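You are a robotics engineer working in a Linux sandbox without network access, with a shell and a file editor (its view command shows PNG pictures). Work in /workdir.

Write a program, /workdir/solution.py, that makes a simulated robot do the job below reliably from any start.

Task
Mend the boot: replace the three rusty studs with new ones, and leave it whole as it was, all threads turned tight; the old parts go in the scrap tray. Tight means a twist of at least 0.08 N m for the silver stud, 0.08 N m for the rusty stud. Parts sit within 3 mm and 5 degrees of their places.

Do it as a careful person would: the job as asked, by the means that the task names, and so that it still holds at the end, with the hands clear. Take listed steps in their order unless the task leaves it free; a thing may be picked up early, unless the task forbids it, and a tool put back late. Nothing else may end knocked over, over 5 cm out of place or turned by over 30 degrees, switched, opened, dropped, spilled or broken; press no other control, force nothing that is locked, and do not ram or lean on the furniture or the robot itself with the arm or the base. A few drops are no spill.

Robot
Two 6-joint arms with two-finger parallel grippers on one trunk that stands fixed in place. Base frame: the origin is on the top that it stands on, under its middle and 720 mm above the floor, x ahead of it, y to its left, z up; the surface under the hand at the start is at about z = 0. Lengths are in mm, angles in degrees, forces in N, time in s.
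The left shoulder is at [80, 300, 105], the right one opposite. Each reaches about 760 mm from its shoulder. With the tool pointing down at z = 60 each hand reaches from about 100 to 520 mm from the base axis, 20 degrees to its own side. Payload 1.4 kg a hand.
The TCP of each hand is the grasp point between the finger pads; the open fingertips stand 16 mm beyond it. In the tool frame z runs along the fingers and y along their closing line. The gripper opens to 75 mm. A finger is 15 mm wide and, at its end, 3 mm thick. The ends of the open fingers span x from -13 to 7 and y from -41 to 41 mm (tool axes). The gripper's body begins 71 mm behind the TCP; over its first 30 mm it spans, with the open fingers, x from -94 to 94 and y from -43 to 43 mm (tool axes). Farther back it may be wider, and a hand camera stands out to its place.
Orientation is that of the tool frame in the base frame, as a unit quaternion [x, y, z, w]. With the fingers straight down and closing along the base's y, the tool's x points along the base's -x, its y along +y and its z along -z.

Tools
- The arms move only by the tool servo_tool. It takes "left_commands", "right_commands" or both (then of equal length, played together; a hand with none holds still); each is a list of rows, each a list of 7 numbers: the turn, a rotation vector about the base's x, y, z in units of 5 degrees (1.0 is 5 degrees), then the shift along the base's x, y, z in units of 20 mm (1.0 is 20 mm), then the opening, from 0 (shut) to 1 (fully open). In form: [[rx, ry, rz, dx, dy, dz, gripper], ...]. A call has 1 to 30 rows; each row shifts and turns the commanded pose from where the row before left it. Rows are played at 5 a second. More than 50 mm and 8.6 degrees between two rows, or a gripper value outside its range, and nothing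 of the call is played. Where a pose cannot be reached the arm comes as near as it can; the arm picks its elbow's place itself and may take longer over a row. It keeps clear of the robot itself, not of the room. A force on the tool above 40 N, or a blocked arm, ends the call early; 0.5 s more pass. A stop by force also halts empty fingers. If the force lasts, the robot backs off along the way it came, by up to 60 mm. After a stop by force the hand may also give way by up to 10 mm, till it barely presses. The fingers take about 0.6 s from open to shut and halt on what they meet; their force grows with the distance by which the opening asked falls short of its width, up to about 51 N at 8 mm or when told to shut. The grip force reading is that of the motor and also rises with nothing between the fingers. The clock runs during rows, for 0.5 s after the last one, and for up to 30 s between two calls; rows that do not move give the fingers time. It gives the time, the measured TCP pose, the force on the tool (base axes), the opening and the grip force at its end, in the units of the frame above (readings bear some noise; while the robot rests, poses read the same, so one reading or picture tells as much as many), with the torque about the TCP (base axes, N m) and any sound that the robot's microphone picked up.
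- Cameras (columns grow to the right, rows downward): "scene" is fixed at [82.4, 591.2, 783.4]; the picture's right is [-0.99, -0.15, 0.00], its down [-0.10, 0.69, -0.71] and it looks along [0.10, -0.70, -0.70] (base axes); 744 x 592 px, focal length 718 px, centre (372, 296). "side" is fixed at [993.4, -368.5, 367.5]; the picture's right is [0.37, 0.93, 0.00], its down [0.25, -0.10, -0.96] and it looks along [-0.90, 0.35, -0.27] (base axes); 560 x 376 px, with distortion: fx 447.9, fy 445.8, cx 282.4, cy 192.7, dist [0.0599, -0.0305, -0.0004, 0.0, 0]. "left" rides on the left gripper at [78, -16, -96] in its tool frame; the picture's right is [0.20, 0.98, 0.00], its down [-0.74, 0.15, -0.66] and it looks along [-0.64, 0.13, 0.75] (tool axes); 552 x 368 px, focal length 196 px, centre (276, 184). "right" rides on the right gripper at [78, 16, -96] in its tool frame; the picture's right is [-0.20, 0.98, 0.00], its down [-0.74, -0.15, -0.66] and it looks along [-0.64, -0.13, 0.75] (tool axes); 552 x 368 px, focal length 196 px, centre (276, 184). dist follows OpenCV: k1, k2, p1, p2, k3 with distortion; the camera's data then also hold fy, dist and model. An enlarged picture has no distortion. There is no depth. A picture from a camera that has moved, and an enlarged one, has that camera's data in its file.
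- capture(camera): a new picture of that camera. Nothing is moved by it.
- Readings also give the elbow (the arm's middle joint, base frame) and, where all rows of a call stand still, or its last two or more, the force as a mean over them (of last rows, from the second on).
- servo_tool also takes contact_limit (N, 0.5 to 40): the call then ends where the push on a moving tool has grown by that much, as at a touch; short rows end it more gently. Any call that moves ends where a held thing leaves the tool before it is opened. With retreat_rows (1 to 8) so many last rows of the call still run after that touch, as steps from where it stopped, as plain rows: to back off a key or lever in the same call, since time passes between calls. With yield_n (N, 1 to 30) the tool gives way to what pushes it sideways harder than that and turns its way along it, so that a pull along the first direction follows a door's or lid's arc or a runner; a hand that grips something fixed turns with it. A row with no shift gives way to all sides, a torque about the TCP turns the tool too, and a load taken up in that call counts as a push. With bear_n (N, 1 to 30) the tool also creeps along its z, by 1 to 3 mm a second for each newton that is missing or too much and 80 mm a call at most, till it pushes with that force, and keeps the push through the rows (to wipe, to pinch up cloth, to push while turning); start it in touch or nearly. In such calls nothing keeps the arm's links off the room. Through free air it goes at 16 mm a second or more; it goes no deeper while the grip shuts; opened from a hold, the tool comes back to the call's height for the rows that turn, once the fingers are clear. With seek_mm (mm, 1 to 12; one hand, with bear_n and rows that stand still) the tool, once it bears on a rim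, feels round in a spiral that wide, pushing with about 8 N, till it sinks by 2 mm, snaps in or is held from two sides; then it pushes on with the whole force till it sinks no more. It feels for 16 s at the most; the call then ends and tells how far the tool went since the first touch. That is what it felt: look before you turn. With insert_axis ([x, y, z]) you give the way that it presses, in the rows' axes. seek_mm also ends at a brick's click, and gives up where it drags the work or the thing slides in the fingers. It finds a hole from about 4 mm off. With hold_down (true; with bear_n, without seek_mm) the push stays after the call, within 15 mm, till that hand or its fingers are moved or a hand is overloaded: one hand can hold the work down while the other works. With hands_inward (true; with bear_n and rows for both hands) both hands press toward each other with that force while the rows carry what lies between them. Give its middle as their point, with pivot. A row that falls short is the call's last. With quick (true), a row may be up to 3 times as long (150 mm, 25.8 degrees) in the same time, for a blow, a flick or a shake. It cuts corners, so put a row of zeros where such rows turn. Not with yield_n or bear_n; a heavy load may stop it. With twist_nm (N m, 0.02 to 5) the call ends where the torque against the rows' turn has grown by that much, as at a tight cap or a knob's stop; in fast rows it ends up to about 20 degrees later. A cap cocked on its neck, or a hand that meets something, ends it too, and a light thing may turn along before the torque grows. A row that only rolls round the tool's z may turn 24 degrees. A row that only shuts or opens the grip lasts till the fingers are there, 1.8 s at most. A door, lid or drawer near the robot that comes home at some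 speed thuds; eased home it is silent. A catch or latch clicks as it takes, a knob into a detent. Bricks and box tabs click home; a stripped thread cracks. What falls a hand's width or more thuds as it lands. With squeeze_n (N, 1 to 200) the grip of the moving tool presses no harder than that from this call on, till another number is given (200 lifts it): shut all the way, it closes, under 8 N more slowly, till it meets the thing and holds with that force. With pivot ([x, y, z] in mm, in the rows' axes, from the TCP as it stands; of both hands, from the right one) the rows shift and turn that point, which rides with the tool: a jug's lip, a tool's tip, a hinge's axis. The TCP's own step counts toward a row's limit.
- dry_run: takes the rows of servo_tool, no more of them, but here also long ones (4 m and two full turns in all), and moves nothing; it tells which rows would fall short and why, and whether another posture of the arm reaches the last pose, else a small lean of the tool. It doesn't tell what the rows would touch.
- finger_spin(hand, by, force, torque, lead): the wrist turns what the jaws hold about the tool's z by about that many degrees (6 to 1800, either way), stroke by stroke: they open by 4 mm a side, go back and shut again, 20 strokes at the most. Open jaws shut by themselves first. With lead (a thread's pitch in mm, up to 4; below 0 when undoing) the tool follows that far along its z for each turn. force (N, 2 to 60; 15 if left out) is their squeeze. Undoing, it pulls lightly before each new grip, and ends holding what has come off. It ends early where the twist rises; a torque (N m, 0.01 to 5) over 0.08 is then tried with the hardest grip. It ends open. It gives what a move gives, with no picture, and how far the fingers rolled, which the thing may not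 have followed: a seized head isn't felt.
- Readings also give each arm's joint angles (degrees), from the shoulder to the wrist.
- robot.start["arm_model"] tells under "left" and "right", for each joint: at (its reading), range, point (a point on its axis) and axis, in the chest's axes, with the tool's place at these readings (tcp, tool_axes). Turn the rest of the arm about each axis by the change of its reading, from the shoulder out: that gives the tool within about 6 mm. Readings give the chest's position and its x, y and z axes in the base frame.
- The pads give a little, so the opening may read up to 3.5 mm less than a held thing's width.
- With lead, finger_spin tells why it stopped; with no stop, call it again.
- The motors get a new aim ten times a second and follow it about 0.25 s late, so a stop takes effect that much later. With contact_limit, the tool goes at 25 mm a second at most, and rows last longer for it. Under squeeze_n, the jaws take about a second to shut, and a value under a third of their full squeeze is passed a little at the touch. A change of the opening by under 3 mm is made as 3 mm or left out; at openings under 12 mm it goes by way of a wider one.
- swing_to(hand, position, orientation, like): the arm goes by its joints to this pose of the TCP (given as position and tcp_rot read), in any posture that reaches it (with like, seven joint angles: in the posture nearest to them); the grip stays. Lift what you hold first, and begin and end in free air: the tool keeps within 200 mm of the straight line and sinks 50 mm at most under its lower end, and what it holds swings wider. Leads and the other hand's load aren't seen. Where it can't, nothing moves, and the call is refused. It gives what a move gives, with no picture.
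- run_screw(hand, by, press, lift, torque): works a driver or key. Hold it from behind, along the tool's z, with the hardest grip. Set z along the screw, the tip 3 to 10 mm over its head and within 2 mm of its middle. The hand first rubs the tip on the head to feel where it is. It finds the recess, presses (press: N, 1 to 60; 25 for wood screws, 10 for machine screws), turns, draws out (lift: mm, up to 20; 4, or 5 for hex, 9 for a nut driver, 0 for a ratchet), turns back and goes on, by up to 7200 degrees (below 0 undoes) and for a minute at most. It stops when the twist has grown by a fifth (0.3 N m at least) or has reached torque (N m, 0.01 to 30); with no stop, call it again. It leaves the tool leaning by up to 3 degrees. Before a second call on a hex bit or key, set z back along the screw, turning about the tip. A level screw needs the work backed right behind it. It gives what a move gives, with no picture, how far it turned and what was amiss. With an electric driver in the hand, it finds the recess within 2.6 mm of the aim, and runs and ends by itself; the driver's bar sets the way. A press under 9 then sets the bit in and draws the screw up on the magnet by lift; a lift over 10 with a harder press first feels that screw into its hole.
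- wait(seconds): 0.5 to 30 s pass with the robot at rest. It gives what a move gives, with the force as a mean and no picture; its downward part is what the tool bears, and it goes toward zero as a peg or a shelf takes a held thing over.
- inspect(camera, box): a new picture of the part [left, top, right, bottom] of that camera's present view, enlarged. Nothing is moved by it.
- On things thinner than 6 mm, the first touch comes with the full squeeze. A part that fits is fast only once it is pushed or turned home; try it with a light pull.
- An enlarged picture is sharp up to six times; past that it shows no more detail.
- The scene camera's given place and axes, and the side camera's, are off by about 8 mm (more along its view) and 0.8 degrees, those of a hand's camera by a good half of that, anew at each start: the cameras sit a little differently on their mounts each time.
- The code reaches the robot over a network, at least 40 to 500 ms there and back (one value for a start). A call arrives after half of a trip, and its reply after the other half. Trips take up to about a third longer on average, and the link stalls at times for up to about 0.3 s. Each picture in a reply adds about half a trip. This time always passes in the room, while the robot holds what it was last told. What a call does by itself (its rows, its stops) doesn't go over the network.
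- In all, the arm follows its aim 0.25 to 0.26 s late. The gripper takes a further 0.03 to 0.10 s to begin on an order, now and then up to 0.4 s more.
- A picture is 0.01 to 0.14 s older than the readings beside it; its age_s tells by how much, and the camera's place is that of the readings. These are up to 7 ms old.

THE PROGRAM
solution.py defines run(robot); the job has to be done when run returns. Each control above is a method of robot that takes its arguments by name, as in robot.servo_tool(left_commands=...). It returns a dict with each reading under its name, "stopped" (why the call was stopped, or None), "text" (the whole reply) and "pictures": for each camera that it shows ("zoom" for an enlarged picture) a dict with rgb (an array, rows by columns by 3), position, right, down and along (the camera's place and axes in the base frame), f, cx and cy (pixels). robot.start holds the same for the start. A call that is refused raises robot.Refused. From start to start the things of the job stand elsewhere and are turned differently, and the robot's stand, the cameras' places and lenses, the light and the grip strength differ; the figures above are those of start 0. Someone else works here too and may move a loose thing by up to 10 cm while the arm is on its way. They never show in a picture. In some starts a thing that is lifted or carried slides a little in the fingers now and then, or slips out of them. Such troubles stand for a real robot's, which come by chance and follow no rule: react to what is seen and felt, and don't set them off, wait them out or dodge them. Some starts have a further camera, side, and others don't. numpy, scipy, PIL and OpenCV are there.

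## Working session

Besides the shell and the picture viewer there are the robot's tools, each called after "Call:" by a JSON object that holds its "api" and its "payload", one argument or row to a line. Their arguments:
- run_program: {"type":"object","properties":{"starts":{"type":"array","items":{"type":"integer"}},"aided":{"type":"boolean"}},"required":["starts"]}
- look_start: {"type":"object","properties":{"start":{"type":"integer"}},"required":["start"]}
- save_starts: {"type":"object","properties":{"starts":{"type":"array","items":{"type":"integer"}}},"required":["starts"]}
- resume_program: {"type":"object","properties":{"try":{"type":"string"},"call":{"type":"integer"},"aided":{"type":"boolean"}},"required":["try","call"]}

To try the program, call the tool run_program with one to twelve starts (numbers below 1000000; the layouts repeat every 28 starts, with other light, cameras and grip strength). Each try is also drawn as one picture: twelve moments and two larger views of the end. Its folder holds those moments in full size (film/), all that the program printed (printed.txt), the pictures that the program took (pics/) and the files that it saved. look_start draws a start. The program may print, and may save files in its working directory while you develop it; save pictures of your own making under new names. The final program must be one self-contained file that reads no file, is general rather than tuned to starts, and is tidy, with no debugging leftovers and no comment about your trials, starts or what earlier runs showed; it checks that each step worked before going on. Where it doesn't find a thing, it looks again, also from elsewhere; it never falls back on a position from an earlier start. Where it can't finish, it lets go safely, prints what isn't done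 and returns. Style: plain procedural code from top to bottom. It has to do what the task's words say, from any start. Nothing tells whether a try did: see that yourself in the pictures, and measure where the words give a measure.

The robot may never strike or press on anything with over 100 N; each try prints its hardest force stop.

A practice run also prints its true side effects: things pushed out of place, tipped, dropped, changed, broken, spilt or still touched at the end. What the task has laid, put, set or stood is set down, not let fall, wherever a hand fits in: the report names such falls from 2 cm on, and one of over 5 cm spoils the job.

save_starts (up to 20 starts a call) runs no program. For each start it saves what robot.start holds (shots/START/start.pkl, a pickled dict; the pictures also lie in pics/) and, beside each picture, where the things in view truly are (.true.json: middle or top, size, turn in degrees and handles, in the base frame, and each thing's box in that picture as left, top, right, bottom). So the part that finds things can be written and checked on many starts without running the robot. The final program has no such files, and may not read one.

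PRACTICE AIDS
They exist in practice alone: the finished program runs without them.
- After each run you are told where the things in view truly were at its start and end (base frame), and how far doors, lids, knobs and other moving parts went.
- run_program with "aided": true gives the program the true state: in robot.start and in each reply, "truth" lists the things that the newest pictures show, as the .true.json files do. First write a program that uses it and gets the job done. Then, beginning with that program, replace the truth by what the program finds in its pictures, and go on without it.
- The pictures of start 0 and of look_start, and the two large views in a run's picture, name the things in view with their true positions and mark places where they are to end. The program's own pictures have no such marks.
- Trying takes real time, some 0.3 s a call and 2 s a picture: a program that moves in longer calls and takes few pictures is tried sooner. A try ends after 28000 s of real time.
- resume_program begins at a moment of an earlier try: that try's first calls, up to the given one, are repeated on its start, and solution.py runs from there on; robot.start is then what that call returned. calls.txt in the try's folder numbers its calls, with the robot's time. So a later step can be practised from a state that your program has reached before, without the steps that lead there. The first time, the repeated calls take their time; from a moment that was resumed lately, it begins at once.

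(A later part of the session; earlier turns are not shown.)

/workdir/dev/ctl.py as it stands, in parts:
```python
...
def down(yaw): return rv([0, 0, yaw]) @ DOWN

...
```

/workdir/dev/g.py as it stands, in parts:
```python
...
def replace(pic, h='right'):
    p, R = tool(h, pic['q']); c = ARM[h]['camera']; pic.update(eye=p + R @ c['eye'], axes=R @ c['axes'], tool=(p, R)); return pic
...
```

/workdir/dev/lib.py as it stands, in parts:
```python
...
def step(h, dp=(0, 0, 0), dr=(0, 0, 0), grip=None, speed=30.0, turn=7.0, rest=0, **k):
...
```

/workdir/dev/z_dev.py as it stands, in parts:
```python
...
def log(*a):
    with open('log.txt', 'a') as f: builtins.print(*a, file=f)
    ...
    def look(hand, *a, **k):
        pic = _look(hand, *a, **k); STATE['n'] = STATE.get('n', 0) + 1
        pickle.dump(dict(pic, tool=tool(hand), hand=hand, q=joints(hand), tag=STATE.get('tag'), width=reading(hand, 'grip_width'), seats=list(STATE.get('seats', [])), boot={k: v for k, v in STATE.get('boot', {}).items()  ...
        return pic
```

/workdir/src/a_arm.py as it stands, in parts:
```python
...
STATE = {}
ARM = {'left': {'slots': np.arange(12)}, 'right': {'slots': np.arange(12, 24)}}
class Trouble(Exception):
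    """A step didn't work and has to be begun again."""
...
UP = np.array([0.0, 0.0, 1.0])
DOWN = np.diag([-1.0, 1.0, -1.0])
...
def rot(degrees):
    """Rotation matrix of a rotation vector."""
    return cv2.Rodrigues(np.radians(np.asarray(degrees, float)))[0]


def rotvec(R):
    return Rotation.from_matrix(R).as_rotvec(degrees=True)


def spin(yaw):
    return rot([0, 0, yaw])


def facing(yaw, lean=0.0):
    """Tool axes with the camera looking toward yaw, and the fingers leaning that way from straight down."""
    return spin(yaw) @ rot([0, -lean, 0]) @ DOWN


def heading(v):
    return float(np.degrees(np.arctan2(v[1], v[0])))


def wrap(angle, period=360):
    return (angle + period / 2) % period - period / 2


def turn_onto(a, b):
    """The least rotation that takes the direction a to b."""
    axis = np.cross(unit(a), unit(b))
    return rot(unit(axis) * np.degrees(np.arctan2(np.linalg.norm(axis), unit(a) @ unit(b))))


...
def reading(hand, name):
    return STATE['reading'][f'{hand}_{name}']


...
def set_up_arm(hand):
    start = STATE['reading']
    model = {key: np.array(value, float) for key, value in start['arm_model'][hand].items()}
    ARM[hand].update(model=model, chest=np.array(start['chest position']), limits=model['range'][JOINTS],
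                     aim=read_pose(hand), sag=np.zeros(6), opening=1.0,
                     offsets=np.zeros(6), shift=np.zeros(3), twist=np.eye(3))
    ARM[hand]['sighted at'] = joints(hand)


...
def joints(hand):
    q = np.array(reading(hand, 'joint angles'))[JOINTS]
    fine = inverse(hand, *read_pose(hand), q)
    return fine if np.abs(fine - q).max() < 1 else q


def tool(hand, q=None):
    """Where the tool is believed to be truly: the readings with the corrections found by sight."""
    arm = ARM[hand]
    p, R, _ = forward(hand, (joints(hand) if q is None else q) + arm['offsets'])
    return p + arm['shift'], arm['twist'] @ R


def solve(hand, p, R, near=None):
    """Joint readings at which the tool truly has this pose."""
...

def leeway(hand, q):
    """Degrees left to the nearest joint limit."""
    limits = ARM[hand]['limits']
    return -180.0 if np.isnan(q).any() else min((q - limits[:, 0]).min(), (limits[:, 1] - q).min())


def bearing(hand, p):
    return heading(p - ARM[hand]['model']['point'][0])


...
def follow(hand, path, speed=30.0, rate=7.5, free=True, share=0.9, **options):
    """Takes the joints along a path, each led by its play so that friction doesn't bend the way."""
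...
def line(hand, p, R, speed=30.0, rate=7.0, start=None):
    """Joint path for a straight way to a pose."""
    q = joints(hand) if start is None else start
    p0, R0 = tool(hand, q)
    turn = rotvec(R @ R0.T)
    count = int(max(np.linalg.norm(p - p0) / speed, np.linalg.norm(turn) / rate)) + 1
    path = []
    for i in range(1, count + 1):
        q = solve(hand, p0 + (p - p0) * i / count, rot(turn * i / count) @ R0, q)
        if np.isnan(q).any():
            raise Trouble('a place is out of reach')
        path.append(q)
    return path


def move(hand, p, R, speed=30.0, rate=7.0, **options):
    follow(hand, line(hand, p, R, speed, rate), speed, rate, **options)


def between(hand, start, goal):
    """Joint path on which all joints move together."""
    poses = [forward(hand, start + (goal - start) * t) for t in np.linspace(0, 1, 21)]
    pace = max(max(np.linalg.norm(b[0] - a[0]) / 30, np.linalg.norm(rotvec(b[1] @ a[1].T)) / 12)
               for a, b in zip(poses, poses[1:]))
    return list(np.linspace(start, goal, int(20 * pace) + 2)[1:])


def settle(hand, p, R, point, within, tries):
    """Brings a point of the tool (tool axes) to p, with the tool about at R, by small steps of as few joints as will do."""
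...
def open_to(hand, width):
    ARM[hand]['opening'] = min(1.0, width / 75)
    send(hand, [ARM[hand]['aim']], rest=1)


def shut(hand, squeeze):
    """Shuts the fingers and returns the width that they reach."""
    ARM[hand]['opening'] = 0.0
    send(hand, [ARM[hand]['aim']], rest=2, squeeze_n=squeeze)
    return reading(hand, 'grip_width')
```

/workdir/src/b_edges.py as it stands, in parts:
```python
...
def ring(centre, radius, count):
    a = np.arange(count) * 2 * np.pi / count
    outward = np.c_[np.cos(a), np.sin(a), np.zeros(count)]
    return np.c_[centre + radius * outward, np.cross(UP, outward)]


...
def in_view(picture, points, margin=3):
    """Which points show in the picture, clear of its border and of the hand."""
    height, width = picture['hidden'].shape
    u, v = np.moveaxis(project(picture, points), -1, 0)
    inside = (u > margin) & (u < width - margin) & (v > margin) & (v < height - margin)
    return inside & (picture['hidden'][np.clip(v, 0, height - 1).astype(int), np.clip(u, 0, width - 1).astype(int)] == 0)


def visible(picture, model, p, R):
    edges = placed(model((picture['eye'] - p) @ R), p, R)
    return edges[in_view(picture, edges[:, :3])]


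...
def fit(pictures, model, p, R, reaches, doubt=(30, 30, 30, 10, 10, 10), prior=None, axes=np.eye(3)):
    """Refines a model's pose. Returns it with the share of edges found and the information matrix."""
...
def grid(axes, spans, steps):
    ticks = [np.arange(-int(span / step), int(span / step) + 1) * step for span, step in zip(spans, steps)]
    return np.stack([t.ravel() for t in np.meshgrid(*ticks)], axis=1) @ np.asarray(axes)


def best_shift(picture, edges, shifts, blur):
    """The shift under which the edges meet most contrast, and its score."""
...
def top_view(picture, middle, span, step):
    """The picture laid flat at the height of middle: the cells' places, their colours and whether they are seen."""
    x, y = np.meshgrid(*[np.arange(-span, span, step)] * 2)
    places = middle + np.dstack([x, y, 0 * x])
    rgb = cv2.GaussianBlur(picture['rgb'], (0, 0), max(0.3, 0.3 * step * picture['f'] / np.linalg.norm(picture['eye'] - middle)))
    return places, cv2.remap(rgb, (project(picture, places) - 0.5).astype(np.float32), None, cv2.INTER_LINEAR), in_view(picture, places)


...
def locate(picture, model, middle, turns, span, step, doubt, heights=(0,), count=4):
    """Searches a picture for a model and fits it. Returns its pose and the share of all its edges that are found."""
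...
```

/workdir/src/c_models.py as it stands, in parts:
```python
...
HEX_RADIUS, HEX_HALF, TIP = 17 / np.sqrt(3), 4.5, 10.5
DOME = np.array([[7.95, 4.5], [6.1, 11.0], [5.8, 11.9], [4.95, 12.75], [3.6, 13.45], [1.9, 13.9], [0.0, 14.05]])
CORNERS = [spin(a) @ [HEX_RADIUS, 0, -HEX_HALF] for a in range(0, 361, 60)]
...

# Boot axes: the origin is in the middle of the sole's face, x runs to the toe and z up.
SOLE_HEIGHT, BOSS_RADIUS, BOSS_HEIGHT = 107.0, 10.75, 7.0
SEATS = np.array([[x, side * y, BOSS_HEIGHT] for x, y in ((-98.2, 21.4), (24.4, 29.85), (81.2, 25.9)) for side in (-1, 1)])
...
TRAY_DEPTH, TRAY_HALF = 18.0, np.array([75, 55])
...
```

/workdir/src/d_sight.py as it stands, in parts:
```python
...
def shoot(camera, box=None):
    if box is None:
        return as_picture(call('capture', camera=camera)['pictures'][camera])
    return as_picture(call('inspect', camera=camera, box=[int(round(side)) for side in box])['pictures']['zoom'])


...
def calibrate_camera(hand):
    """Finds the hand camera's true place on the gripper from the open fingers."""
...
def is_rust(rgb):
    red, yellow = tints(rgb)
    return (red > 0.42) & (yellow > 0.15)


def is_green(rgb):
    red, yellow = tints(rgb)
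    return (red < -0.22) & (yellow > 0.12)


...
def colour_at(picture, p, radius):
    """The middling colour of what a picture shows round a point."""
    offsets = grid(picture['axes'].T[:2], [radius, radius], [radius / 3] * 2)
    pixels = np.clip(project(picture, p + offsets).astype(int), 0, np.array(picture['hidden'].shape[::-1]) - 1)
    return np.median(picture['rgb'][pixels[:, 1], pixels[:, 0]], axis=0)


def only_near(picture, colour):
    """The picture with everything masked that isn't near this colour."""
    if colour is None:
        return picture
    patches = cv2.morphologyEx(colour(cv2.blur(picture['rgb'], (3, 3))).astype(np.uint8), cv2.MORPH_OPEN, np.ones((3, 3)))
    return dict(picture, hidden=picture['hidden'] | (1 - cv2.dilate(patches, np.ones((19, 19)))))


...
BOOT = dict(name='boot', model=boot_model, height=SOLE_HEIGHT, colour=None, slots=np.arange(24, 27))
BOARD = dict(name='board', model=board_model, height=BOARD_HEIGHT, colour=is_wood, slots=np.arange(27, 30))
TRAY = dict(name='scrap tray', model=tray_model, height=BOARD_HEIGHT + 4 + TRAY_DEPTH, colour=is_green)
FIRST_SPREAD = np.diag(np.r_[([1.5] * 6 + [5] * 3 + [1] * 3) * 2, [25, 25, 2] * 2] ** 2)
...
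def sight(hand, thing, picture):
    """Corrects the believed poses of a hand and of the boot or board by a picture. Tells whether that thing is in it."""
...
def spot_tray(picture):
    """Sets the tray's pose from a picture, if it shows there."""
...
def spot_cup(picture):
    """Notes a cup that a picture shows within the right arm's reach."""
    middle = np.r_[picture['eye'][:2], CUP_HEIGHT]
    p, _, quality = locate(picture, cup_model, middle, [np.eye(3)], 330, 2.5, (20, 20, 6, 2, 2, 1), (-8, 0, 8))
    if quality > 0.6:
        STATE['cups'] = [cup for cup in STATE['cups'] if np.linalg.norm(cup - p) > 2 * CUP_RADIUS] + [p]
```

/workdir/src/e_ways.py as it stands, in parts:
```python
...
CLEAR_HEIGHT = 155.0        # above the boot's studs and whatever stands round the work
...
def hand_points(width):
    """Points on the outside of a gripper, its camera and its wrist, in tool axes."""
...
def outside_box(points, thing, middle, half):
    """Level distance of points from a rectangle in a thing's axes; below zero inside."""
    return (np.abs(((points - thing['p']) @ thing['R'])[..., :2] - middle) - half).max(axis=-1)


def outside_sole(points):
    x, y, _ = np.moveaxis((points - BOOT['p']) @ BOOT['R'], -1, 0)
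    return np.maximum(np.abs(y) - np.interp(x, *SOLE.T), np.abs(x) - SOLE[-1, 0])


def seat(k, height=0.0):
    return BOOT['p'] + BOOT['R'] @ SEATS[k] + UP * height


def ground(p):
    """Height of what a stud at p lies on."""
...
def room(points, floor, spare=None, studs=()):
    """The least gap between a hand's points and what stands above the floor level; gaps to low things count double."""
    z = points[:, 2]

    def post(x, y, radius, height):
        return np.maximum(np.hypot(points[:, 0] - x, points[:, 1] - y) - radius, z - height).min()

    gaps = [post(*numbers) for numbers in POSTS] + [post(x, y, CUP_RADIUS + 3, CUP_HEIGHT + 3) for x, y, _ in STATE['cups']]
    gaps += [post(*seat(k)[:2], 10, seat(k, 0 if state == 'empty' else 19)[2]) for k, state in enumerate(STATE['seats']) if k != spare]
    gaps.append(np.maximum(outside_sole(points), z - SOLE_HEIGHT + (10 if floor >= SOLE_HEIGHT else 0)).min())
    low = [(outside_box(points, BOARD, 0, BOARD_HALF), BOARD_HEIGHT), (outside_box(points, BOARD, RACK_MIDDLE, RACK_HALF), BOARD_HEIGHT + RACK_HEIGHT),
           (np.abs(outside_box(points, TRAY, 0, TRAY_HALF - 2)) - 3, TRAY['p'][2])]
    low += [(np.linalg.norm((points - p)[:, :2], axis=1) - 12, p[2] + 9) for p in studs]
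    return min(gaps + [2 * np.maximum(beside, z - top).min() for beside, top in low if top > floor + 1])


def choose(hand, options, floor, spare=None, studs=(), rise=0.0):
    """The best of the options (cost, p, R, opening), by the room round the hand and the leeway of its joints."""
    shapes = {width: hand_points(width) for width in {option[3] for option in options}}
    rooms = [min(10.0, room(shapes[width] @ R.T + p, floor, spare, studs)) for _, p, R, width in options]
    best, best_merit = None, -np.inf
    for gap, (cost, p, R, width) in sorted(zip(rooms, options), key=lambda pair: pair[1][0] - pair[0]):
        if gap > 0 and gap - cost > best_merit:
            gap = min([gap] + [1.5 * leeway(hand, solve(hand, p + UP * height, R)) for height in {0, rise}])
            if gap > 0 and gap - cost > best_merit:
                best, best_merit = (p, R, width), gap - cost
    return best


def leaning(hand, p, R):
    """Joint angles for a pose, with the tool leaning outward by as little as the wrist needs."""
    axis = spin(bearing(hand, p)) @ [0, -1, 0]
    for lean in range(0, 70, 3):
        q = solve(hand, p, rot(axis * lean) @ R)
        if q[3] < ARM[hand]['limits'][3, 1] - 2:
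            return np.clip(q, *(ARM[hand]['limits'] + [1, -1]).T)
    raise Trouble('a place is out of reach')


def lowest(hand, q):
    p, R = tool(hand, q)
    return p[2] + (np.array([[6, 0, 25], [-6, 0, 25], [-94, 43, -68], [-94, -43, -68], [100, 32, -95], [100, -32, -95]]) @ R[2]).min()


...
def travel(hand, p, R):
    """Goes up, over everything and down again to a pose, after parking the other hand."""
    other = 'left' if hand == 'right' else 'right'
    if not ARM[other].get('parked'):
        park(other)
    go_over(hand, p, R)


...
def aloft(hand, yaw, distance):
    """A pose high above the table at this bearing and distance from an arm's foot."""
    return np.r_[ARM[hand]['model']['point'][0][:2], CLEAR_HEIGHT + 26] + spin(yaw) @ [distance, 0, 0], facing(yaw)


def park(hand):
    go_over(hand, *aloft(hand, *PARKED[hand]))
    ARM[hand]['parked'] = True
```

```bash
cd /workdir && python3 - <<'EOF'
s=open('src/a_arm.py').read()
s=s.replace('''def leeway(hand, q):''','''def leaning(hand, p, R, near=None):
    """Joint readings for a pose, with the tool leaning outward by as little as the wrist needs."""
    limits, lean = ARM[hand]['limits'], 0.0
    while lean < 70:
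        q = solve(hand, p, rot(spin(bearing(hand, p)) @ [0, -lean, 0]) @ R, near)
        excess = 10.0 if np.isnan(q).any() else q[3] - limits[3, 1] + 1.5
        if excess < 0:
            return np.clip(q, limits[:, 0] + 1, limits[:, 1] - 1)
        lean += 0.5 * excess + 0.1
    raise Trouble('a place is out of reach')


def leeway(hand, q):''')
s=s.replace('''        q = solve(hand, p0 + (p - p0) * i / count, rot(turn * i / count) @ R0, q)
        if np.isnan(q).any():
            raise Trouble('a place is out of reach')
''','''        q = leaning(hand, p0 + (p - p0) * i / count, rot(turn * i / count) @ R0, q)
''')
s=s.replace("twist=np.eye(3))\n    ARM[hand]['sighted at']","twist=np.eye(3), held=None, parked=False)\n    ARM[hand]['sighted at']")
open('src/a_arm.py','w').write(s)

s=open('src/e_ways.py').read()
a=s.index('def leaning('); b=s.index('def lowest(')
s=s[:a]+s[b:]
s=s.replace("ARM[other].get('parked')","ARM[other]['parked']")
s=s.replace('''    gaps.append(np.maximum(outside_sole(points), z - SOLE_HEIGHT + (10 if floor >= SOLE_HEIGHT else 0)).min())
''','''    above_floor = 10 * (z - floor + 1.5)
    gaps += [np.maximum(outside_sole(points), above_floor if floor == SOLE_HEIGHT else z - SOLE_HEIGHT).min(), 10 * z.min() + 15]
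''')
s=s.replace('''    return min(gaps + [2 * np.maximum(beside, z - top).min() for beside, top in low if top > floor + 1])''','''    return min(gaps + [np.maximum(2 * beside, 2 * (z - top) if top > floor + 1 else 10 * (z - top + 1.5)).min() for beside, top in low])''')
s=s.replace('''    above_floor = 10 * (z - floor + 1.5)
    gaps += [np.maximum(outside_sole(points), above_floor if floor == SOLE_HEIGHT else z - SOLE_HEIGHT).min(), 10 * z.min() + 15]
''','''    gaps += [10 * (z.min() + 1.5), np.maximum(outside_sole(points), 10 * (z - floor + 1.5) if floor == SOLE_HEIGHT else z - SOLE_HEIGHT).min()]
''')
s=s.replace("best, best_merit = (p, R, width), gap - cost","best, best_merit = (p, R, width, gap - cost), gap - cost")
s=s.replace('''"""The best of the options (cost, p, R, opening), by the room round the hand and the leeway of its joints."""''','''"""The best of the options (cost, p, R, opening) by the room round the hand and its joints' leeway: p, R, opening and merit."""''')
open('src/e_ways.py','w').write(s)

s=open('src/c_models.py').read()
s=s.replace('''
# Boot axes''','''STUD_HULL = np.vstack([ring(UP * z, radius, 16)[:, :3] for radius, z in ((2.5, -TIP), (HEX_RADIUS, -HEX_HALF), (HEX_RADIUS, HEX_HALF), DOME[2], DOME[5])])

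# Boot axes''',1)
open('src/c_models.py','w').write(s)
EOF
cat > src/f_finding.py <<'EOF'


# ---------------------------------------------------------------- finding things

VIEWS = [(0, 140), (50, 170), (-50, 170), (25, 290), (-20, 290), (60, 290), (75, 220), (45, 380), (70, 400), (0, 390), (-55, 290)]
LYING = [spin(yaw) @ rot([0, -tilt, 0]) @ spin(roll)
         for tilt, roll in ((90, 0), (90, 30), (110, 0), (70, 0), (70, 30), (42, 0)) for yaw in range(0, 360, 10)]
LYING_HEIGHT = 9.0      # of a lying stud's middle


def find(thing):
    """Looks for the boot, board or tray with the scene camera, and failing that from one place after another."""
    for view in [None] + VIEWS:
        if view:
            travel('right', *aloft('right', *view))
        picture = only_near(look('right') if view else shoot('scene'), thing['colour'])
        p, R, quality = locate(picture, thing['model'], np.array([300, 0, thing['height']]), [spin(yaw) for yaw in range(0, 360, 4)],
                               560, 2.5, (20, 20, 8, 2, 2, 10), (-14, 0, 14) if view else (0,), 6)
        if quality > 0.5:
            thing.update(p=np.r_[p[:2], thing['height']], R=spin(heading(R[:, 0])))
            for slot in thing.get('slots', []):
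                STATE['spread'][slot] = STATE['spread'][:, slot] = FIRST_SPREAD[slot]
            return
    raise Trouble(f"the {thing['name']} is not to be seen")


def view_boot(hand, place):
    """Brings a hand high above a place (boot axes) and sights the boot from there. Returns the picture."""
    for _ in range(4):
        p = BOOT['p'] + BOOT['R'] @ place
        yaw = bearing(hand, p)
        travel(hand, np.r_[p[:2], CLEAR_HEIGHT + 26] - spin(yaw) @ [20, 0, 0], facing(yaw))
        picture = look(hand)
        if not sight(hand, BOOT, picture):
            park(hand)
            find(BOOT)
        elif np.linalg.norm((BOOT['p'] + BOOT['R'] @ place - tool(hand)[0])[:2]) < 60:
            return picture
    raise Trouble('the boot is not where it was seen')


def sight_boot(hand):
    """Sights the boot from close by, where it has to be about as believed."""
    before = tool(hand)[0] - BOOT['p']
    if not sight(hand, BOOT, look(hand)) or np.linalg.norm(tool(hand)[0] - BOOT['p'] - before) > 20:
        raise Trouble('the boot is not where it was seen')


def survey():
    """A picture from the right hand, by which the board and any cup are noted."""
    picture = look('right')
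    sight('right', BOARD, picture)
    spot_cup(picture)
    return picture


def disc(radius, inner=0.0):
    distance = np.hypot(*np.mgrid[-int(radius):int(radius) + 1, -int(radius):int(radius) + 1])
    kernel = ((distance <= radius) & (distance >= inner)).astype(np.float32)
    return kernel / kernel.sum()


def stud_spots(picture, height, rusty):
    """Places at this height that may hold a stud: small patches with edges all ways and of its colour. The likeliest come first."""
    places, colours, seen = top_view(picture, np.r_[picture['eye'][:2], height], 420, 1.5)
    light = np.log(colours.astype(np.float32) + 8)
    odd = ((light - np.log(cv2.medianBlur(colours, 31).astype(np.float32) + 8)) ** 2).sum(axis=2)
    odd /= odd + 0.04
    gx, gy = (cv2.Sobel(light.mean(axis=2), cv2.CV_32F, dx, 1 - dx, scale=0.125) for dx in (1, 0))
    gx, gy = np.array([gx, gy]) / np.sqrt(gx * gx + gy * gy + 0.001)

    def mean(values, *radii):
        return cv2.filter2D((values * seen).astype(np.float32), -1, disc(*radii))

    xx, xy, yy = mean(gx * gx, 8), mean(gx * gy, 8), mean(gy * gy, 8)
    score = xx + yy - np.hypot(xx - yy, 2 * xy) - 0.7 * mean(gx * gx + gy * gy, 19, 11) + 0.3 * (mean(odd, 8) - mean(odd, 19, 11))
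    score = (score + 0.3) * mean(is_rust(colours), 4) if rusty else score * mean(np.exp(-light.var(axis=2) / 0.0075), 4.5)
    on_sole = outside_sole(picture['eye'] + (places - picture['eye']) * (picture['eye'][2] - SOLE_HEIGHT - 9) / (picture['eye'][2] - height))
    score *= (np.linalg.norm(places - picture['eye'], axis=2) < 460) & (on_sole < 0 if height > SOLE_HEIGHT else on_sole > 8)
    for k, state in enumerate(STATE['seats']):
        score *= (state == 'empty') | (np.linalg.norm(places - seat(k, 5), axis=2) > 19)
    if rusty:
        score *= outside_box(places, TRAY, 0, TRAY_HALF) > 0
    peaks = (score == cv2.dilate(score, np.ones((13, 13)))) & (score > 0.2)
    return places[peaks][np.argsort(-score[peaks])]


def lying_stud(p, R=None, span=14):
    """The stud that lies near p, from an enlarged picture: its pose, the quality of the fit and whether it is rusty."""
    picture = look('right', p, np.clip(np.linalg.norm(p - tool('right')[0]) / 40 + 2.5, 3, 6))
    middle, best = np.r_[p[:2], ground(p) + LYING_HEIGHT], (p, R, 0.0)
    for turns, height in ([] if R is None else [([R], 0)]) + [(LYING, 0), (LYING, -9), (LYING, 9)]:
        if best[2] < 0.46 and (height == 0 or best[2] > 0.22):
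            best = max(best, locate(picture, stud_model, middle, turns, span, 0.5, (10, 10, 5, 15, 15, 15), (height,), 8), key=lambda pose: pose[2])
    return dict(p=best[0], R=best[1], quality=best[2], rusty=bool(is_rust(colour_at(picture, best[0], 5))))


def studs_in(picture, rusty, wanted):
    """The loose studs of one kind in a picture, each made sure of in an enlargement."""
    studs = []
    for spot in list(stud_spots(picture, SOLE_HEIGHT + LYING_HEIGHT, rusty)[:2]) + list(stud_spots(picture, 13, rusty)[:8]):
        if len(studs) < wanted and all(np.linalg.norm(spot - stud['p']) > 16 for stud in studs):
            stud = lying_stud(spot)
            if stud['quality'] > 0.38 and stud['rusty'] == rusty and all(np.linalg.norm(stud['p'] - other['p']) > 12 for other in studs):
                studs.append(stud)
    return studs


def find_loose(rusty, wanted):
    """A loose stud of one kind, looked for from place to place; one that gave trouble is taken last."""
    def troubles(stud):
        return sum(np.linalg.norm(stud['p'] - p) < 20 for p in STATE['tried'])

    found = []
    for view in VIEWS:
        travel('right', *aloft('right', *view))
        studs = studs_in(survey(), rusty, wanted)
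        found += [stud for stud in studs if all(np.linalg.norm(stud['p'] - other['p']) > 20 for other in found)]
        if len(found) >= wanted or any(troubles(stud) == 0 for stud in found):
            break
    if not found:
        raise Trouble(f"no loose {'rusty' if rusty else 'new'} stud is to be seen")
    stud = max(found, key=lambda stud: stud['quality'] - troubles(stud))
    STATE['tried'].append(stud['p'])
    return dict(stud, neighbours=[other['p'] for other in found if other is not stud])


def seated_stud(hand, k):
    """The stud on a seat, from an enlarged picture: how far it stands out, the yaw at which jaws meet its flats, and its kind."""
    picture = look(hand, seat(k, 8), 4)
    fits = [fit([picture], stud_model, seat(k, HEX_HALF + height), spin(yaw), [8, 5, 3, 2, 2], (0.4, 0.4, 4, 0.5, 0.5, 15))
            for height in (0, 2.6, 5.2) for yaw in range(0, 60, 15)]
    p, R, quality, _ = max(fits, key=lambda result: result[2])
    if quality < 0.33:
        return None
    return dict(out=p[2] - seat(k, HEX_HALF)[2], flats=heading(R[:, 0]) + 30, rusty=bool(is_rust(colour_at(picture, p + 5 * UP, 4))))


def holding(hand):
    if reading(hand, 'grip_width') < 10:
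        ARM[hand]['held'] = None
    return ARM[hand]['held'] is not None


def held_pose(hand):
    """Where the stud in a hand is believed to be."""
    if not holding(hand):
        raise Trouble('the stud slipped out of the fingers')
    p, R = tool(hand)
    return p + R @ ARM[hand]['held'][0], R @ ARM[hand]['held'][1]


def note_held(hand, p, R):
    p_tool, R_tool = tool(hand)
    ARM[hand]['held'] = (p - p_tool) @ R_tool * [1, 0, 1], R_tool.T @ R


def measure_held(hand):
    """Finds how the stud sits in the fingers. Tells whether it showed clearly."""
    p, R = held_pose(hand)
    picture, axes = look(hand, p, 4), tool(hand)[1]
    shifts, best = grid(axes.T, [6, 1, 6], [0.75, 1, 0.75]), (p, R, 0.0)
    for tilt, turn in [(0, 0), (15, 0), (-15, 0), (0, 20), (0, -20), (30, 0), (-30, 0), (0, 45), (0, -45)]:
        for roll in (0, 20, 40):
            if best[2] < 0.5:
                R_try = rot(axes @ [0, tilt, turn]) @ R @ spin(roll)
                p_try = p + best_shift(picture, visible(picture, stud_model, p, R_try)[::2], shifts, 2.0)[0]
                best = max(best, fit([picture], stud_model, p_try, R_try, [8, 5, 3, 2, 2], (5, 1, 5, 10, 10, 10), axes=axes)[:3], key=lambda pose: pose[2])
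    if best[2] > 0.38:
        ARM[hand]['held'] = (best[0] - tool(hand)[0]) @ axes, axes.T @ best[1]
    return best[2] > 0.38
EOF
cat > src/g_turning.py <<'EOF'


# ---------------------------------------------------------------- turning a stud on its seat

OPEN = 31.0                         # the opening that clears a stud
ON_HEX = np.array([0, 0, 13.0])     # where the hexagon's middle is between the fingers
THREAD = 5.5                        # turns, and mm, from tight to free


def on_stud(k, yaw, lean, out):
    """The tool pose that has a seat's stud between the fingers."""
    R = facing(yaw, lean)
    return seat(k, HEX_HALF + lean / 12 + out) - R @ ON_HEX, R


def plan_strokes(hand, k):
    """The lean and the least and greatest yaw of the best stroke that a hand can make at a seat, with its merit."""
    shape, yaws = hand_points(OPEN), bearing(hand, seat(k)) + np.arange(-120, 121, 10)
    best = dict(merit=-np.inf)
    for lean in (0, 6, 12, 20, 28):
        first = None
        for yaw in yaws:
            p, R = on_stud(k, yaw, lean, 0)
            fine = room(shape @ R.T + p, SOLE_HEIGHT, k) > 2 and all(leeway(hand, solve(hand, p + UP * z, R)) > 3.5 for z in (0, 10))
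            first = None if not fine else yaw if first is None else first
            merit = -np.inf if first is None else min(180, (yaw - first + 1) // 60 * 60) + 0.01 * (yaw - first) - 3 * lean
            if merit > best['merit'] and yaw - first > 65:
                best = dict(hand=hand, k=k, lean=lean, least=first, greatest=yaw, merit=merit)
    return best


def begin_strokes(k):
    """Brings the better hand down round a seat's stud. Returns the plan of its strokes, or None if no stud is there."""
    hand = max(ARM, key=lambda hand: plan_strokes(hand, k)['merit'] + (40 if hand == 'right' else 0))
    view_boot(hand, SEATS[k])
    plan = plan_strokes(hand, k)
    if 'lean' not in plan:
        raise Trouble('a seat is out of reach')
    open_to(hand, OPEN)
    plan['yaw'] = (plan['least'] + plan['greatest']) / 2
    move(hand, *on_stud(k, plan['yaw'], plan['lean'], 29), rate=12)
    sight_boot(hand)
    stud = seated_stud(hand, k)
    STATE['seats'][k] = 'loose' if stud else 'empty'
    if stud:
        plan.update(stud)
        move(hand, *on_stud(k, plan['yaw'], plan['lean'], 0.5 * plan['out']), speed=12)
        return plan


def roll(plan, yaw, rate, bias=0.0, **options):
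    """Turns the hand about the stud to this yaw. Tells whether a twist stopped it."""
    hand, path = plan['hand'], [joints(plan['hand'])]
    for between_yaw in np.linspace(plan['yaw'], yaw, int(abs(yaw - plan['yaw']) / rate) + 2)[1:]:
        path.append(leaning(hand, *on_stud(plan['k'], between_yaw, plan['lean'], 0.5 * np.clip(plan['out'], 0, THREAD) + bias), path[-1]))
    stopped = follow(hand, path[1:], rate=rate, free=ARM[hand]['opening'] > 0, **options)
    plan['yaw'] += wrap(heading(tool(hand)[1][:, 1]) - 90 - (middle := (plan['yaw'] + yaw) / 2)) + middle - plan['yaw']
    return stopped


def take_hold(plan, way, squeeze):
    """Lets go, goes back as far as it can for a stroke this way round (1 undoes) and grips the flats. Returns the width."""
    hand = plan['hand']
    end = plan['least'] if way > 0 else plan['greatest']
    yaw = end + way * ((way * (plan['flats'] - end) + 3) % 60 - 3)
    open_to(hand, OPEN)
    roll(plan, yaw, 20)
    sight_boot(hand)
    p, R = on_stud(plan['k'], yaw, plan['lean'], 0.5 * np.clip(plan['out'], 0, THREAD))
    settle(hand, p + R @ ON_HEX, R, ON_HEX, 1.3, 2)
    width = shut(hand, squeeze)
    if width < 14:
        raise Trouble('the fingers missed the stud')
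    return width


def stroke(plan, way, squeeze, rate, bias, **options):
    """Grips the stud and turns it as far as the hand goes. Tells whether a twist stopped it."""
    width = take_hold(plan, way, squeeze)
    start = plan['yaw']
    stopped = roll(plan, plan['greatest'] if way > 0 else plan['least'], rate, bias, **options)
    plan['out'] += (plan['yaw'] - start) / 360
    plan['flats'] = plan['yaw'] + (30 if min(width, reading(plan['hand'], 'grip_width')) > 17.6 else 0)
    return stopped


def comes_out(hand, k):
    """Pulls lightly on the stud that a hand grips, and lifts it off its seat if it is free."""
    p, R = tool(hand)
    move(hand, p + 6 * UP, R, free=False)
    if tool(hand)[0][2] - p[2] < 3.3 or reading(hand, 'grip_width') < 15:
        move(hand, p, R, free=False)
        return False
    note_held(hand, seat(k, HEX_HALF + THREAD) + tool(hand)[0] - p, spin(heading(R[:, 1])))
    STATE['seats'][k] = 'empty'
    return True


def unscrew(k):
    """Undoes a seat's stud, and ends with it in the hand."""
    plan = begin_strokes(k)
    while plan:
        stroke(plan, 1, 35, 12 if plan['out'] > 0.4 else 7, 0.5)
        if plan['out'] > THREAD - 1 and comes_out(plan['hand'], k):
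            return
        if plan['out'] > THREAD + 2.5:
            raise Trouble('a stud did not come off')


def holds_twist(plan):
    """Turns the stud on in small steps until it forces the jaws apart, which takes over 0.2 N m. Tells whether it did."""
    hand = plan['hand']
    narrowest = take_hold(plan, -1, 22)
    start = plan['yaw']
    for turn in range(3, 31, 3):
        roll(plan, start - turn, 3, -0.5)
        narrowest = min(narrowest, reading(hand, 'grip_width'))
        if narrowest < 16.9 and reading(hand, 'grip_width') > narrowest + 0.35:
            return True
    plan['flats'] = plan['yaw']
    return False


def screw_in(k):
    """Turns the stud that stands on a seat home and tight."""
    plan = begin_strokes(k)
    if not plan:
        raise Trouble('the new stud is not on its seat')
    hand = plan['hand']
    for _ in range(40):
        stopped = stroke(plan, -1, 25, 12 if plan['out'] > 1.5 else 7, -1.5, **({} if plan['out'] > 1.5 else {'twist_nm': 0.12}))
        if (stopped or plan['out'] < -1) and holds_twist(plan):
            break
        if plan['out'] < -3:
            raise Trouble('a stud turns without getting tight')
    open_to(hand, OPEN)
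    move(hand, *on_stud(k, plan['yaw'], plan['lean'], 22), speed=12)
    sight_boot(hand)
    stud = seated_stud(hand, k)
    if not stud or stud['out'] > 1.2:
        raise Trouble('a stud is not home')
    STATE['seats'][k] = 'silver'
EOF
cat > src/h_carrying.py <<'EOF'


# ---------------------------------------------------------------- carrying studs
# A lying stud can't be stood up with one grip. It is laid on the sole, where there is room to take it aslant from
# the dome's side; leaning the other way, the hand then holds it upright.

ASLANT = np.array([1.5, 0, 12.5])   # where the hexagon's middle is in a slanting grip
STATIONS = [(-50, 0), (-35, 0), (-20, 0), (-50, 11), (-35, 11), (-20, 11), (-50, -11), (-35, -11), (-20, -11), (55, 0), (106, 0)]


def finger_tips(R, width):
    return np.array([[x, side * (width / 2 + 3), 16] for x in (-6, 6) for side in (-1, 1)]) @ R.T


def slanting_grips(p, axis):
    rise = np.degrees(np.arcsin(axis[2]))
    turns = [(abs(slant - 47) / 2, facing(heading(axis), rise - slant)) for slant in (47, 43, 39)]
    return [(cost, p - R @ ASLANT, R, OPEN) for cost, R in turns]


def upright_grips(stud, floor):
    """Grips from above at every yaw; those across the stud, upright and well open cost least."""
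    axis, options = stud['R'][:, 2], []
    for turn in range(0, 360, 15):
        for lean, sideways in ((0, 0), (12, 0), (-12, 0), (25, 0), (-25, 0), (0, 12), (0, -12)):
            R = spin(heading(axis) + turn) @ rot([sideways, -lean, 0]) @ DOWN
            across = STUD_HULL @ stud['R'].T @ R[:, 1]
            middle = stud['p'] + axis + R[:, 1] * ((across.max() + across.min()) / 2 - axis @ R[:, 1])
            for play in (5, 3):
                width = round(np.ptp(across) + 2 * play)
                depth = (floor + 1 - middle[2] - finger_tips(R, width)[:, 2].min()) / -R[2, 2]
                cost = min(3.0, abs(wrap(turn, 180)) / 10) + abs(lean) / 12 + abs(sideways) / 8 + (5 - play)
                options.append((cost, middle - depth * R[:, 2], R, width))
    return options


def plan_grip(stud, near=None):
    """The best grip on a lying stud; for a new stud, a slanting one where there is room for it."""
    floor = ground(stud['p'])
    p = np.r_[stud['p'][:2], floor + np.clip(stud['p'][2] - floor, 8.5, 11)]
    slanting = [] if stud['rusty'] else slanting_grips(np.r_[p[:2], floor + 8.5] if stud['R'][2, 2] < 0.2 else p, stud['R'][:, 2])
    options = [(cost - 5, *rest) for cost, *rest in slanting] + upright_grips(dict(stud, p=p), floor)
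    if near is not None:
        options = [(cost + min(3.0, np.linalg.norm(rotvec(R @ near.T)) / 10), p, R, width) for cost, p, R, width in options]
    grip = choose('right', options, floor, studs=stud['neighbours'], rise=15)
    if not grip:
        raise Trouble('there is no room to grip a stud')
    return grip[:3]


def look_again(stud, span):
    """The stud's pose from where the hand is now; if it has been moved, it is looked for in the whole view."""
    picture = look('right')
    sight('right', BOOT if ground(stud['p']) == SOLE_HEIGHT else BOARD, picture)
    spot_cup(picture)
    seen = lying_stud(stud['p'], stud['R'], span)
    if seen['quality'] < 0.33:
        seen = next(iter(studs_in(picture, stud['rusty'], 1)), None)
    if not seen or seen['rusty'] != stud['rusty']:
        raise Trouble('a stud is not where it was seen')
    return dict(stud, **seen)


def pick_up(stud):
    """Takes a lying stud with the right hand, looking at it anew from lower and lower down."""
    if ground(stud['p']) < SOLE_HEIGHT:
        yaw = bearing('right', stud['p'])
        travel('right', np.r_[stud['p'][:2], CLEAR_HEIGHT + 26], facing(yaw))
        stud = look_again(stud, 25)
    p, R, width = plan_grip(stud)
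    height = 30 if ground(stud['p']) == SOLE_HEIGHT else 45
    travel('right', p + UP * height, R)
    for _ in range(5):
        open_to('right', width)
        stud = look_again(stud, 14)
        p, R, width = plan_grip(stud, R)
        p_now, R_now = tool('right')
        if np.linalg.norm((p - p_now)[:2]) > 15 or np.linalg.norm(rotvec(R @ R_now.T)) > 20:
            height = 35
            travel('right', p + UP * height, R)
        elif height > 20:
            height = 20
            move('right', p + UP * height, R, speed=12)
        else:
            break
    else:
        raise Trouble('no grip on a stud could be settled on')
    open_to('right', width)
    move('right', p + 10 * UP, R, speed=10)
    settle('right', p + 10 * UP + R @ ON_HEX, R, ON_HEX, 1.3, 2)
    move('right', p, R, speed=5, free=False)
    if tool('right')[0][2] > p[2] + 4.5:
        raise Trouble('the fingers met something beside a stud')
    if shut('right', 25) < 12:
        raise Trouble('the fingers missed a stud')
    note_held('right', stud['p'], stud['R'])
    move('right', tool('right')[0] + 22 * UP, R, speed=8)
    measure_held('right')


def lowered(place, R, floor):
    """The tool position that has the right hand's stud over a place, and it or the fingers just on the floor."""
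    middle, axes = ARM['right']['held']
    bottom = min(((STUD_HULL @ axes.T + middle) @ R[2]).min(), finger_tips(R, OPEN)[:, 2].min())
    return np.r_[(place - R @ middle)[:2], floor + 0.5 - bottom]


def let_go(hand):
    """Opens the fingers round a stud that has been set down and lifts them clear."""
    held_pose(hand)
    open_to(hand, reading(hand, 'grip_width') + 11)
    ARM[hand]['held'] = None
    p, R = tool(hand)
    move(hand, p + 24 * UP, R, speed=8)


def plan_laying():
    """Where and how the held stud is laid on the sole so that it can be taken aslant."""
    axis = DOWN @ ARM['right']['held'][1][:, 2]
    level = spin(-heading(axis)) @ turn_onto(axis, axis * [1, 1, 0]) @ DOWN
    options = []
    for x, y in STATIONS:
        place = BOOT['p'] + BOOT['R'] @ [x, y, 8.5]
        yaws = np.arange(0, 360, 12)
        grips = [choose('right', slanting_grips(place, spin(yaw)[:, 0])[:1], SOLE_HEIGHT, rise=15) for yaw in yaws]
        merits = np.array([grip[3] if grip else -20 for grip in grips])
        for yaw, merit in zip(yaws, np.minimum(merits, (np.roll(merits, 1) + np.roll(merits, -1)) / 2)):
            for sideways, tilt in ((0, 0), (10, 0), (-10, 0), (20, 0), (-20, 0), (0, 15), (10, 15), (-10, 15)) if merit > 0 else ():
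                R = spin(yaw) @ rot([sideways, -tilt, 0]) @ level
                options.append((10 - merit + abs(sideways) / 10 + tilt / 8 + (x > 0), lowered(place, R, SOLE_HEIGHT), R, OPEN))
    pose = choose('right', options, SOLE_HEIGHT, rise=12)
    if not pose:
        raise Trouble('there is no room to lay a stud on the sole')
    return pose[:2]


def lay_on_sole():
    """Lays the held stud on the sole and returns it as it is believed to lie."""
    view_boot('right', np.r_[STATIONS[1], 0])
    measure_held('right')
    p, R = plan_laying()
    travel('right', p + 28 * UP, R)
    p, R = (p - BOOT['p']) @ BOOT['R'], BOOT['R'].T @ R
    sight_boot('right')
    p, R = BOOT['p'] + BOOT['R'] @ p, BOOT['R'] @ R
    move('right', p + 8 * UP, R, speed=12)
    move('right', p - UP, R, speed=5, free=False)
    p, R = held_pose('right')
    let_go('right')
    return dict(p=p, R=R, rusty=False, neighbours=[])


def plan_standing(hand, k, yaws=range(0, 360, 10)):
    """The tool's axes with which a hand can stand its stud in a seat's hole, or None."""
    middle, axes = ARM[hand]['held']
    upright = turn_onto(DOWN @ axes[:, 2], UP) @ DOWN
    upright = spin(90 - heading(upright[:, 1])) @ upright
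    if (upright @ middle)[2] - TIP > finger_tips(upright, 17)[:, 2].min() - 1.5:
        return None
    options = [(abs(wrap(yaw - bearing(hand, seat(k)))) / 45, seat(k, TIP) - spin(yaw) @ upright @ middle, spin(yaw) @ upright, OPEN) for yaw in yaws]
    pose = choose(hand, options, SOLE_HEIGHT, k, rise=8)
    return pose and pose[1]


def tip_error(hand, k):
    """How far the held stud's tip is from the middle of a seat's hole."""
    p, R = held_pose(hand)
    return p - TIP * R[:, 2] - seat(k)


def stand_in_hole(hand, k):
    """Sets the held stud upright in a seat's hole, and lets go once the hole is felt and seen to hold it."""
    held_pose(hand)
    if np.linalg.norm(tip_error(hand, k)) > 15:
        view_boot(hand, SEATS[k])
        measure_held(hand)
        R = plan_standing(hand, k)
        if R is None:
            raise Trouble('the stud sits badly in the fingers')
        travel(hand, seat(k, TIP + 28) - R @ ARM[hand]['held'][0], R)
    for height, aside in ((12, None), (4, 0), (4, 0), (4, 1.5), (4, -1.5)):
        sight_boot(hand)
        if not measure_held(hand):
            raise Trouble('the stud in the fingers is not seen clearly')
        middle, axes = ARM[hand]['held']
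        R = turn_onto(held_pose(hand)[1][:, 2], UP) @ tool(hand)[1]
        tip, along = middle - TIP * axes[:, 2], np.cross(R[:, 1], UP)
        move(hand, seat(k, height) - R @ tip, R, speed=8)
        if aside is None:
            continue
        sight_boot(hand)
        target = seat(k) + aside * R[:, 1]
        settle(hand, target + 2 * UP, R, tip, 1.0, 3)
        ends = []
        for shift in (0, 4, -5, 5):
            move(hand, target + shift * along - 2.5 * UP - R @ tip, R, speed=2.5, free=False)
            ends.append(tool(hand)[0])
        sight_boot(hand)
        if measure_held(hand) and np.linalg.norm(ends[-1] - ends[-2]) < 4 and np.linalg.norm(tip_error(hand, k)[:2]) < 1.3:
            move(hand, (ends[-1] + ends[-2]) / 2 - UP, R, free=False)
            STATE['seats'][k] = 'loose'
            return let_go(hand)
        move(hand, seat(k, 5) - R @ tip, R, speed=8)
    raise Trouble('the stud did not find its hole')


def draw_out(k):
    """Takes the stud that stands loose in a seat's hole with the right hand."""
    view_boot('right', SEATS[k])
    stud = seated_stud('right', k)
    if not stud:
        STATE['seats'][k] = 'empty'
        raise Trouble('the old stud is not on its seat')
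    options = [(abs(wrap(yaw - stud['flats'], 60)) / 10 + lean / 20, *on_stud(k, yaw, lean, THREAD - lean / 24), OPEN)
               for yaw in bearing('right', seat(k)) + np.arange(-40, 41, 5) for lean in range(0, 46, 5)]
    grip = choose('right', options, SOLE_HEIGHT, k, rise=10)
    if not grip:
        raise Trouble('the old stud is out of reach')
    p, R = (grip[0] - BOOT['p']) @ BOOT['R'], BOOT['R'].T @ grip[1]
    open_to('right', OPEN)
    travel('right', grip[0] + 26 * UP, grip[1])
    for height in (10, 0):
        sight_boot('right')
        move('right', BOOT['p'] + BOOT['R'] @ p + UP * height, BOOT['R'] @ R, speed=8)
    settle('right', BOOT['p'] + BOOT['R'] @ (p + R @ ON_HEX), BOOT['R'] @ R, ON_HEX, 1.3, 2)
    if shut('right', 30) < 14 or not comes_out('right', k):
        raise Trouble('the old stud did not come out')


def view_tray():
    """Brings the right hand high above the tray. Returns the places of the rusty studs in it."""
    for _ in range(4):
        yaw = bearing('right', TRAY['p'])
        p = np.r_[TRAY['p'][:2], CLEAR_HEIGHT + 26] - spin(yaw) @ [15, 0, 0]
        travel('right', p, facing(yaw))
        picture = survey()
        if not spot_tray(picture):
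            find(TRAY)
        elif np.linalg.norm((TRAY['p'] - p)[:2]) < 50:
            places, colours, seen = top_view(picture, TRAY['p'] - UP * (TRAY_DEPTH - LYING_HEIGHT), 100, 1.0)
            rust = (is_rust(colours) & seen & (outside_box(places, TRAY, 0, TRAY_HALF) < 0)).astype(np.uint8)
            _, labels, sizes, middles = cv2.connectedComponentsWithStats(cv2.morphologyEx(rust, cv2.MORPH_OPEN, np.ones((3, 3))))
            return [places[int(y), int(x)] for (x, y), area in zip(middles[1:], sizes[1:, 4]) for _ in range(int(area / 330 + 0.7))]
    raise Trouble('the scrap tray is not where it was seen')


def put_in_tray():
    """Sets the held stud down on a free part of the tray's floor."""
    others = view_tray()
    measure_held('right')
    floor, yaw, options = TRAY['p'][2] - TRAY_DEPTH, bearing('right', TRAY['p']), []
    for offset in grid(TRAY['R'].T[:2], [40, 20], [20, 20]):
        place = TRAY['p'] + offset
        cost = sum(max(0.0, 45 - np.linalg.norm((place - other)[:2])) / 3 for other in others) + np.linalg.norm(offset) / 50
        options += [(cost + (abs(turn) + 2 * lean) / 40, lowered(place, facing(yaw + turn, lean), floor), facing(yaw + turn, lean), OPEN)
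                    for turn in (0, 40, -40) for lean in (0, 12, 25)]
    pose = choose('right', options, floor)
    if not pose:
        raise Trouble('the scrap tray is out of reach')
    p, R, before = *pose[:2], TRAY['p']
    travel('right', p + 60 * UP, R)
    picture = look('right')
    sight('right', BOARD, picture)
    if spot_tray(picture) and np.linalg.norm(TRAY['p'] - before) > 20 or not is_green(colour_at(picture, np.r_[p[:2], floor] + 12 * R[:, 0], 12)):
        raise Trouble('the scrap tray has been moved')
    move('right', p + 10 * UP, R, speed=15)
    move('right', p, R, speed=5, free=False)
    let_go('right')
EOF
cat > src/i_job.py <<'EOF'


# ---------------------------------------------------------------- the job


def get_bearings():
    """Finds the cameras' places, the boot, its rusty studs, the board and the tray."""
    for thing in (BOOT, BOARD, TRAY):
        find(thing)
    for k in range(len(SEATS)):
        if STATE['seats'][k] == 'unknown':
            picture = view_boot('right', SEATS[k])
            for j in np.flatnonzero([in_view(picture, seat(j, 10) + 0.8 * np.array(CORNERS)).all() for j in range(len(SEATS))]):
                STATE['seats'][j] = 'rusty' if is_rust(colour_at(picture, seat(j, 10), 4)) else 'silver'
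    if 'unknown' in STATE['seats']:
        raise Trouble('not every stud of the boot was seen')


def take_out(k):
    """Brings the stud of a seat into the tray. The left hand can't reach the tray, so it leaves its stud to the right one."""
    if STATE['seats'][k] != 'empty' and not holding('left'):
        unscrew(k)
    if holding('left'):
        stand_in_hole('left', k)
        draw_out(k)
    if holding('right'):
        put_in_tray()


def gather_scrap(count):
    """Sees that so many rusty studs are in the tray, and fetches any that fell on the way."""
    for _ in range(count + 1):
        if not holding('right'):
            missing = count - len(view_tray())
            if missing <= 0:
                return
            pick_up(find_loose(True, missing))
        put_in_tray()
    raise Trouble('a rusty stud is missing from the tray')


def put_in(k):
    """Fetches a new stud and screws it tight into a seat."""
    if STATE['seats'][k] == 'empty':
        if not holding('right'):
            pick_up(find_loose(False, STATE['seats'].count('empty')))
        for _ in range(3):
            if holding('right') and plan_standing('right', k) is not None:
                break
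            pick_up(lay_on_sole())
        stand_in_hole('right', k)
    screw_in(k)


def attempt(step, *arguments, tries=5):
    """Runs a step until it works, with the hands made free in between. Tells whether it worked."""
    for _ in range(tries):
        try:
            for hand in ARM:
                if ARM[hand]['opening'] == 0 and not holding(hand):
                    open_to(hand, OPEN)
            step(*arguments)
            return True
        except Trouble as trouble:
            print(f'{step.__name__}: {trouble}')
    return False


def clear_hands():
    if holding('left'):
        stand_in_hole('left', STATE['seats'].index('empty'))
    if holding('right'):
        lay_on_sole()
    for hand in ARM:
        if not ARM[hand]['parked']:
            park(hand)


def run(robot):
    STATE.update(robot=robot, reading=robot.start, seats=['unknown'] * len(SEATS), spread=FIRST_SPREAD.copy(), cups=[], tried=[])
    for hand in ARM:
        set_up_arm(hand)
        calibrate_camera(hand)
    undone = []
    if attempt(get_bearings):
        worn = [k for k, state in enumerate(STATE['seats']) if state == 'rusty']
        emptied = []
        for k in worn:
            attempt(take_out, k)
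            if STATE['seats'][k] == 'empty':
                emptied.append(k)
                attempt(gather_scrap, len(emptied), tries=3)
            else:
                undone.append(f'the rusty stud of seat {k + 1} is not out')
        undone += [f'seat {k + 1} has no tight new stud' for k in emptied if not attempt(put_in, k, tries=8)]
        if not attempt(gather_scrap, len(emptied), tries=2):
            undone.append('a rusty stud is not in the tray')
    else:
        undone.append('the boot, board or tray was not found')
    attempt(clear_hands)
    print('Not done: ' + '; '.join(undone) if undone else 'The boot is mended.')
EOF
cat dev/z_dev.py | head -0; cat runs/019_start9/pics/000_right.json | head -c 600
```

```text
{"position": [323.7, -277.9, 216.9], "right": [0.2082, 0.9781, 0.0081], "down": [0.7432, -0.1636, 0.6487], "along": [0.6359, -0.129, -0.761], "f": 196.1, "cx": 276.0, "cy": 184.0, "age_s": 0.048}
```

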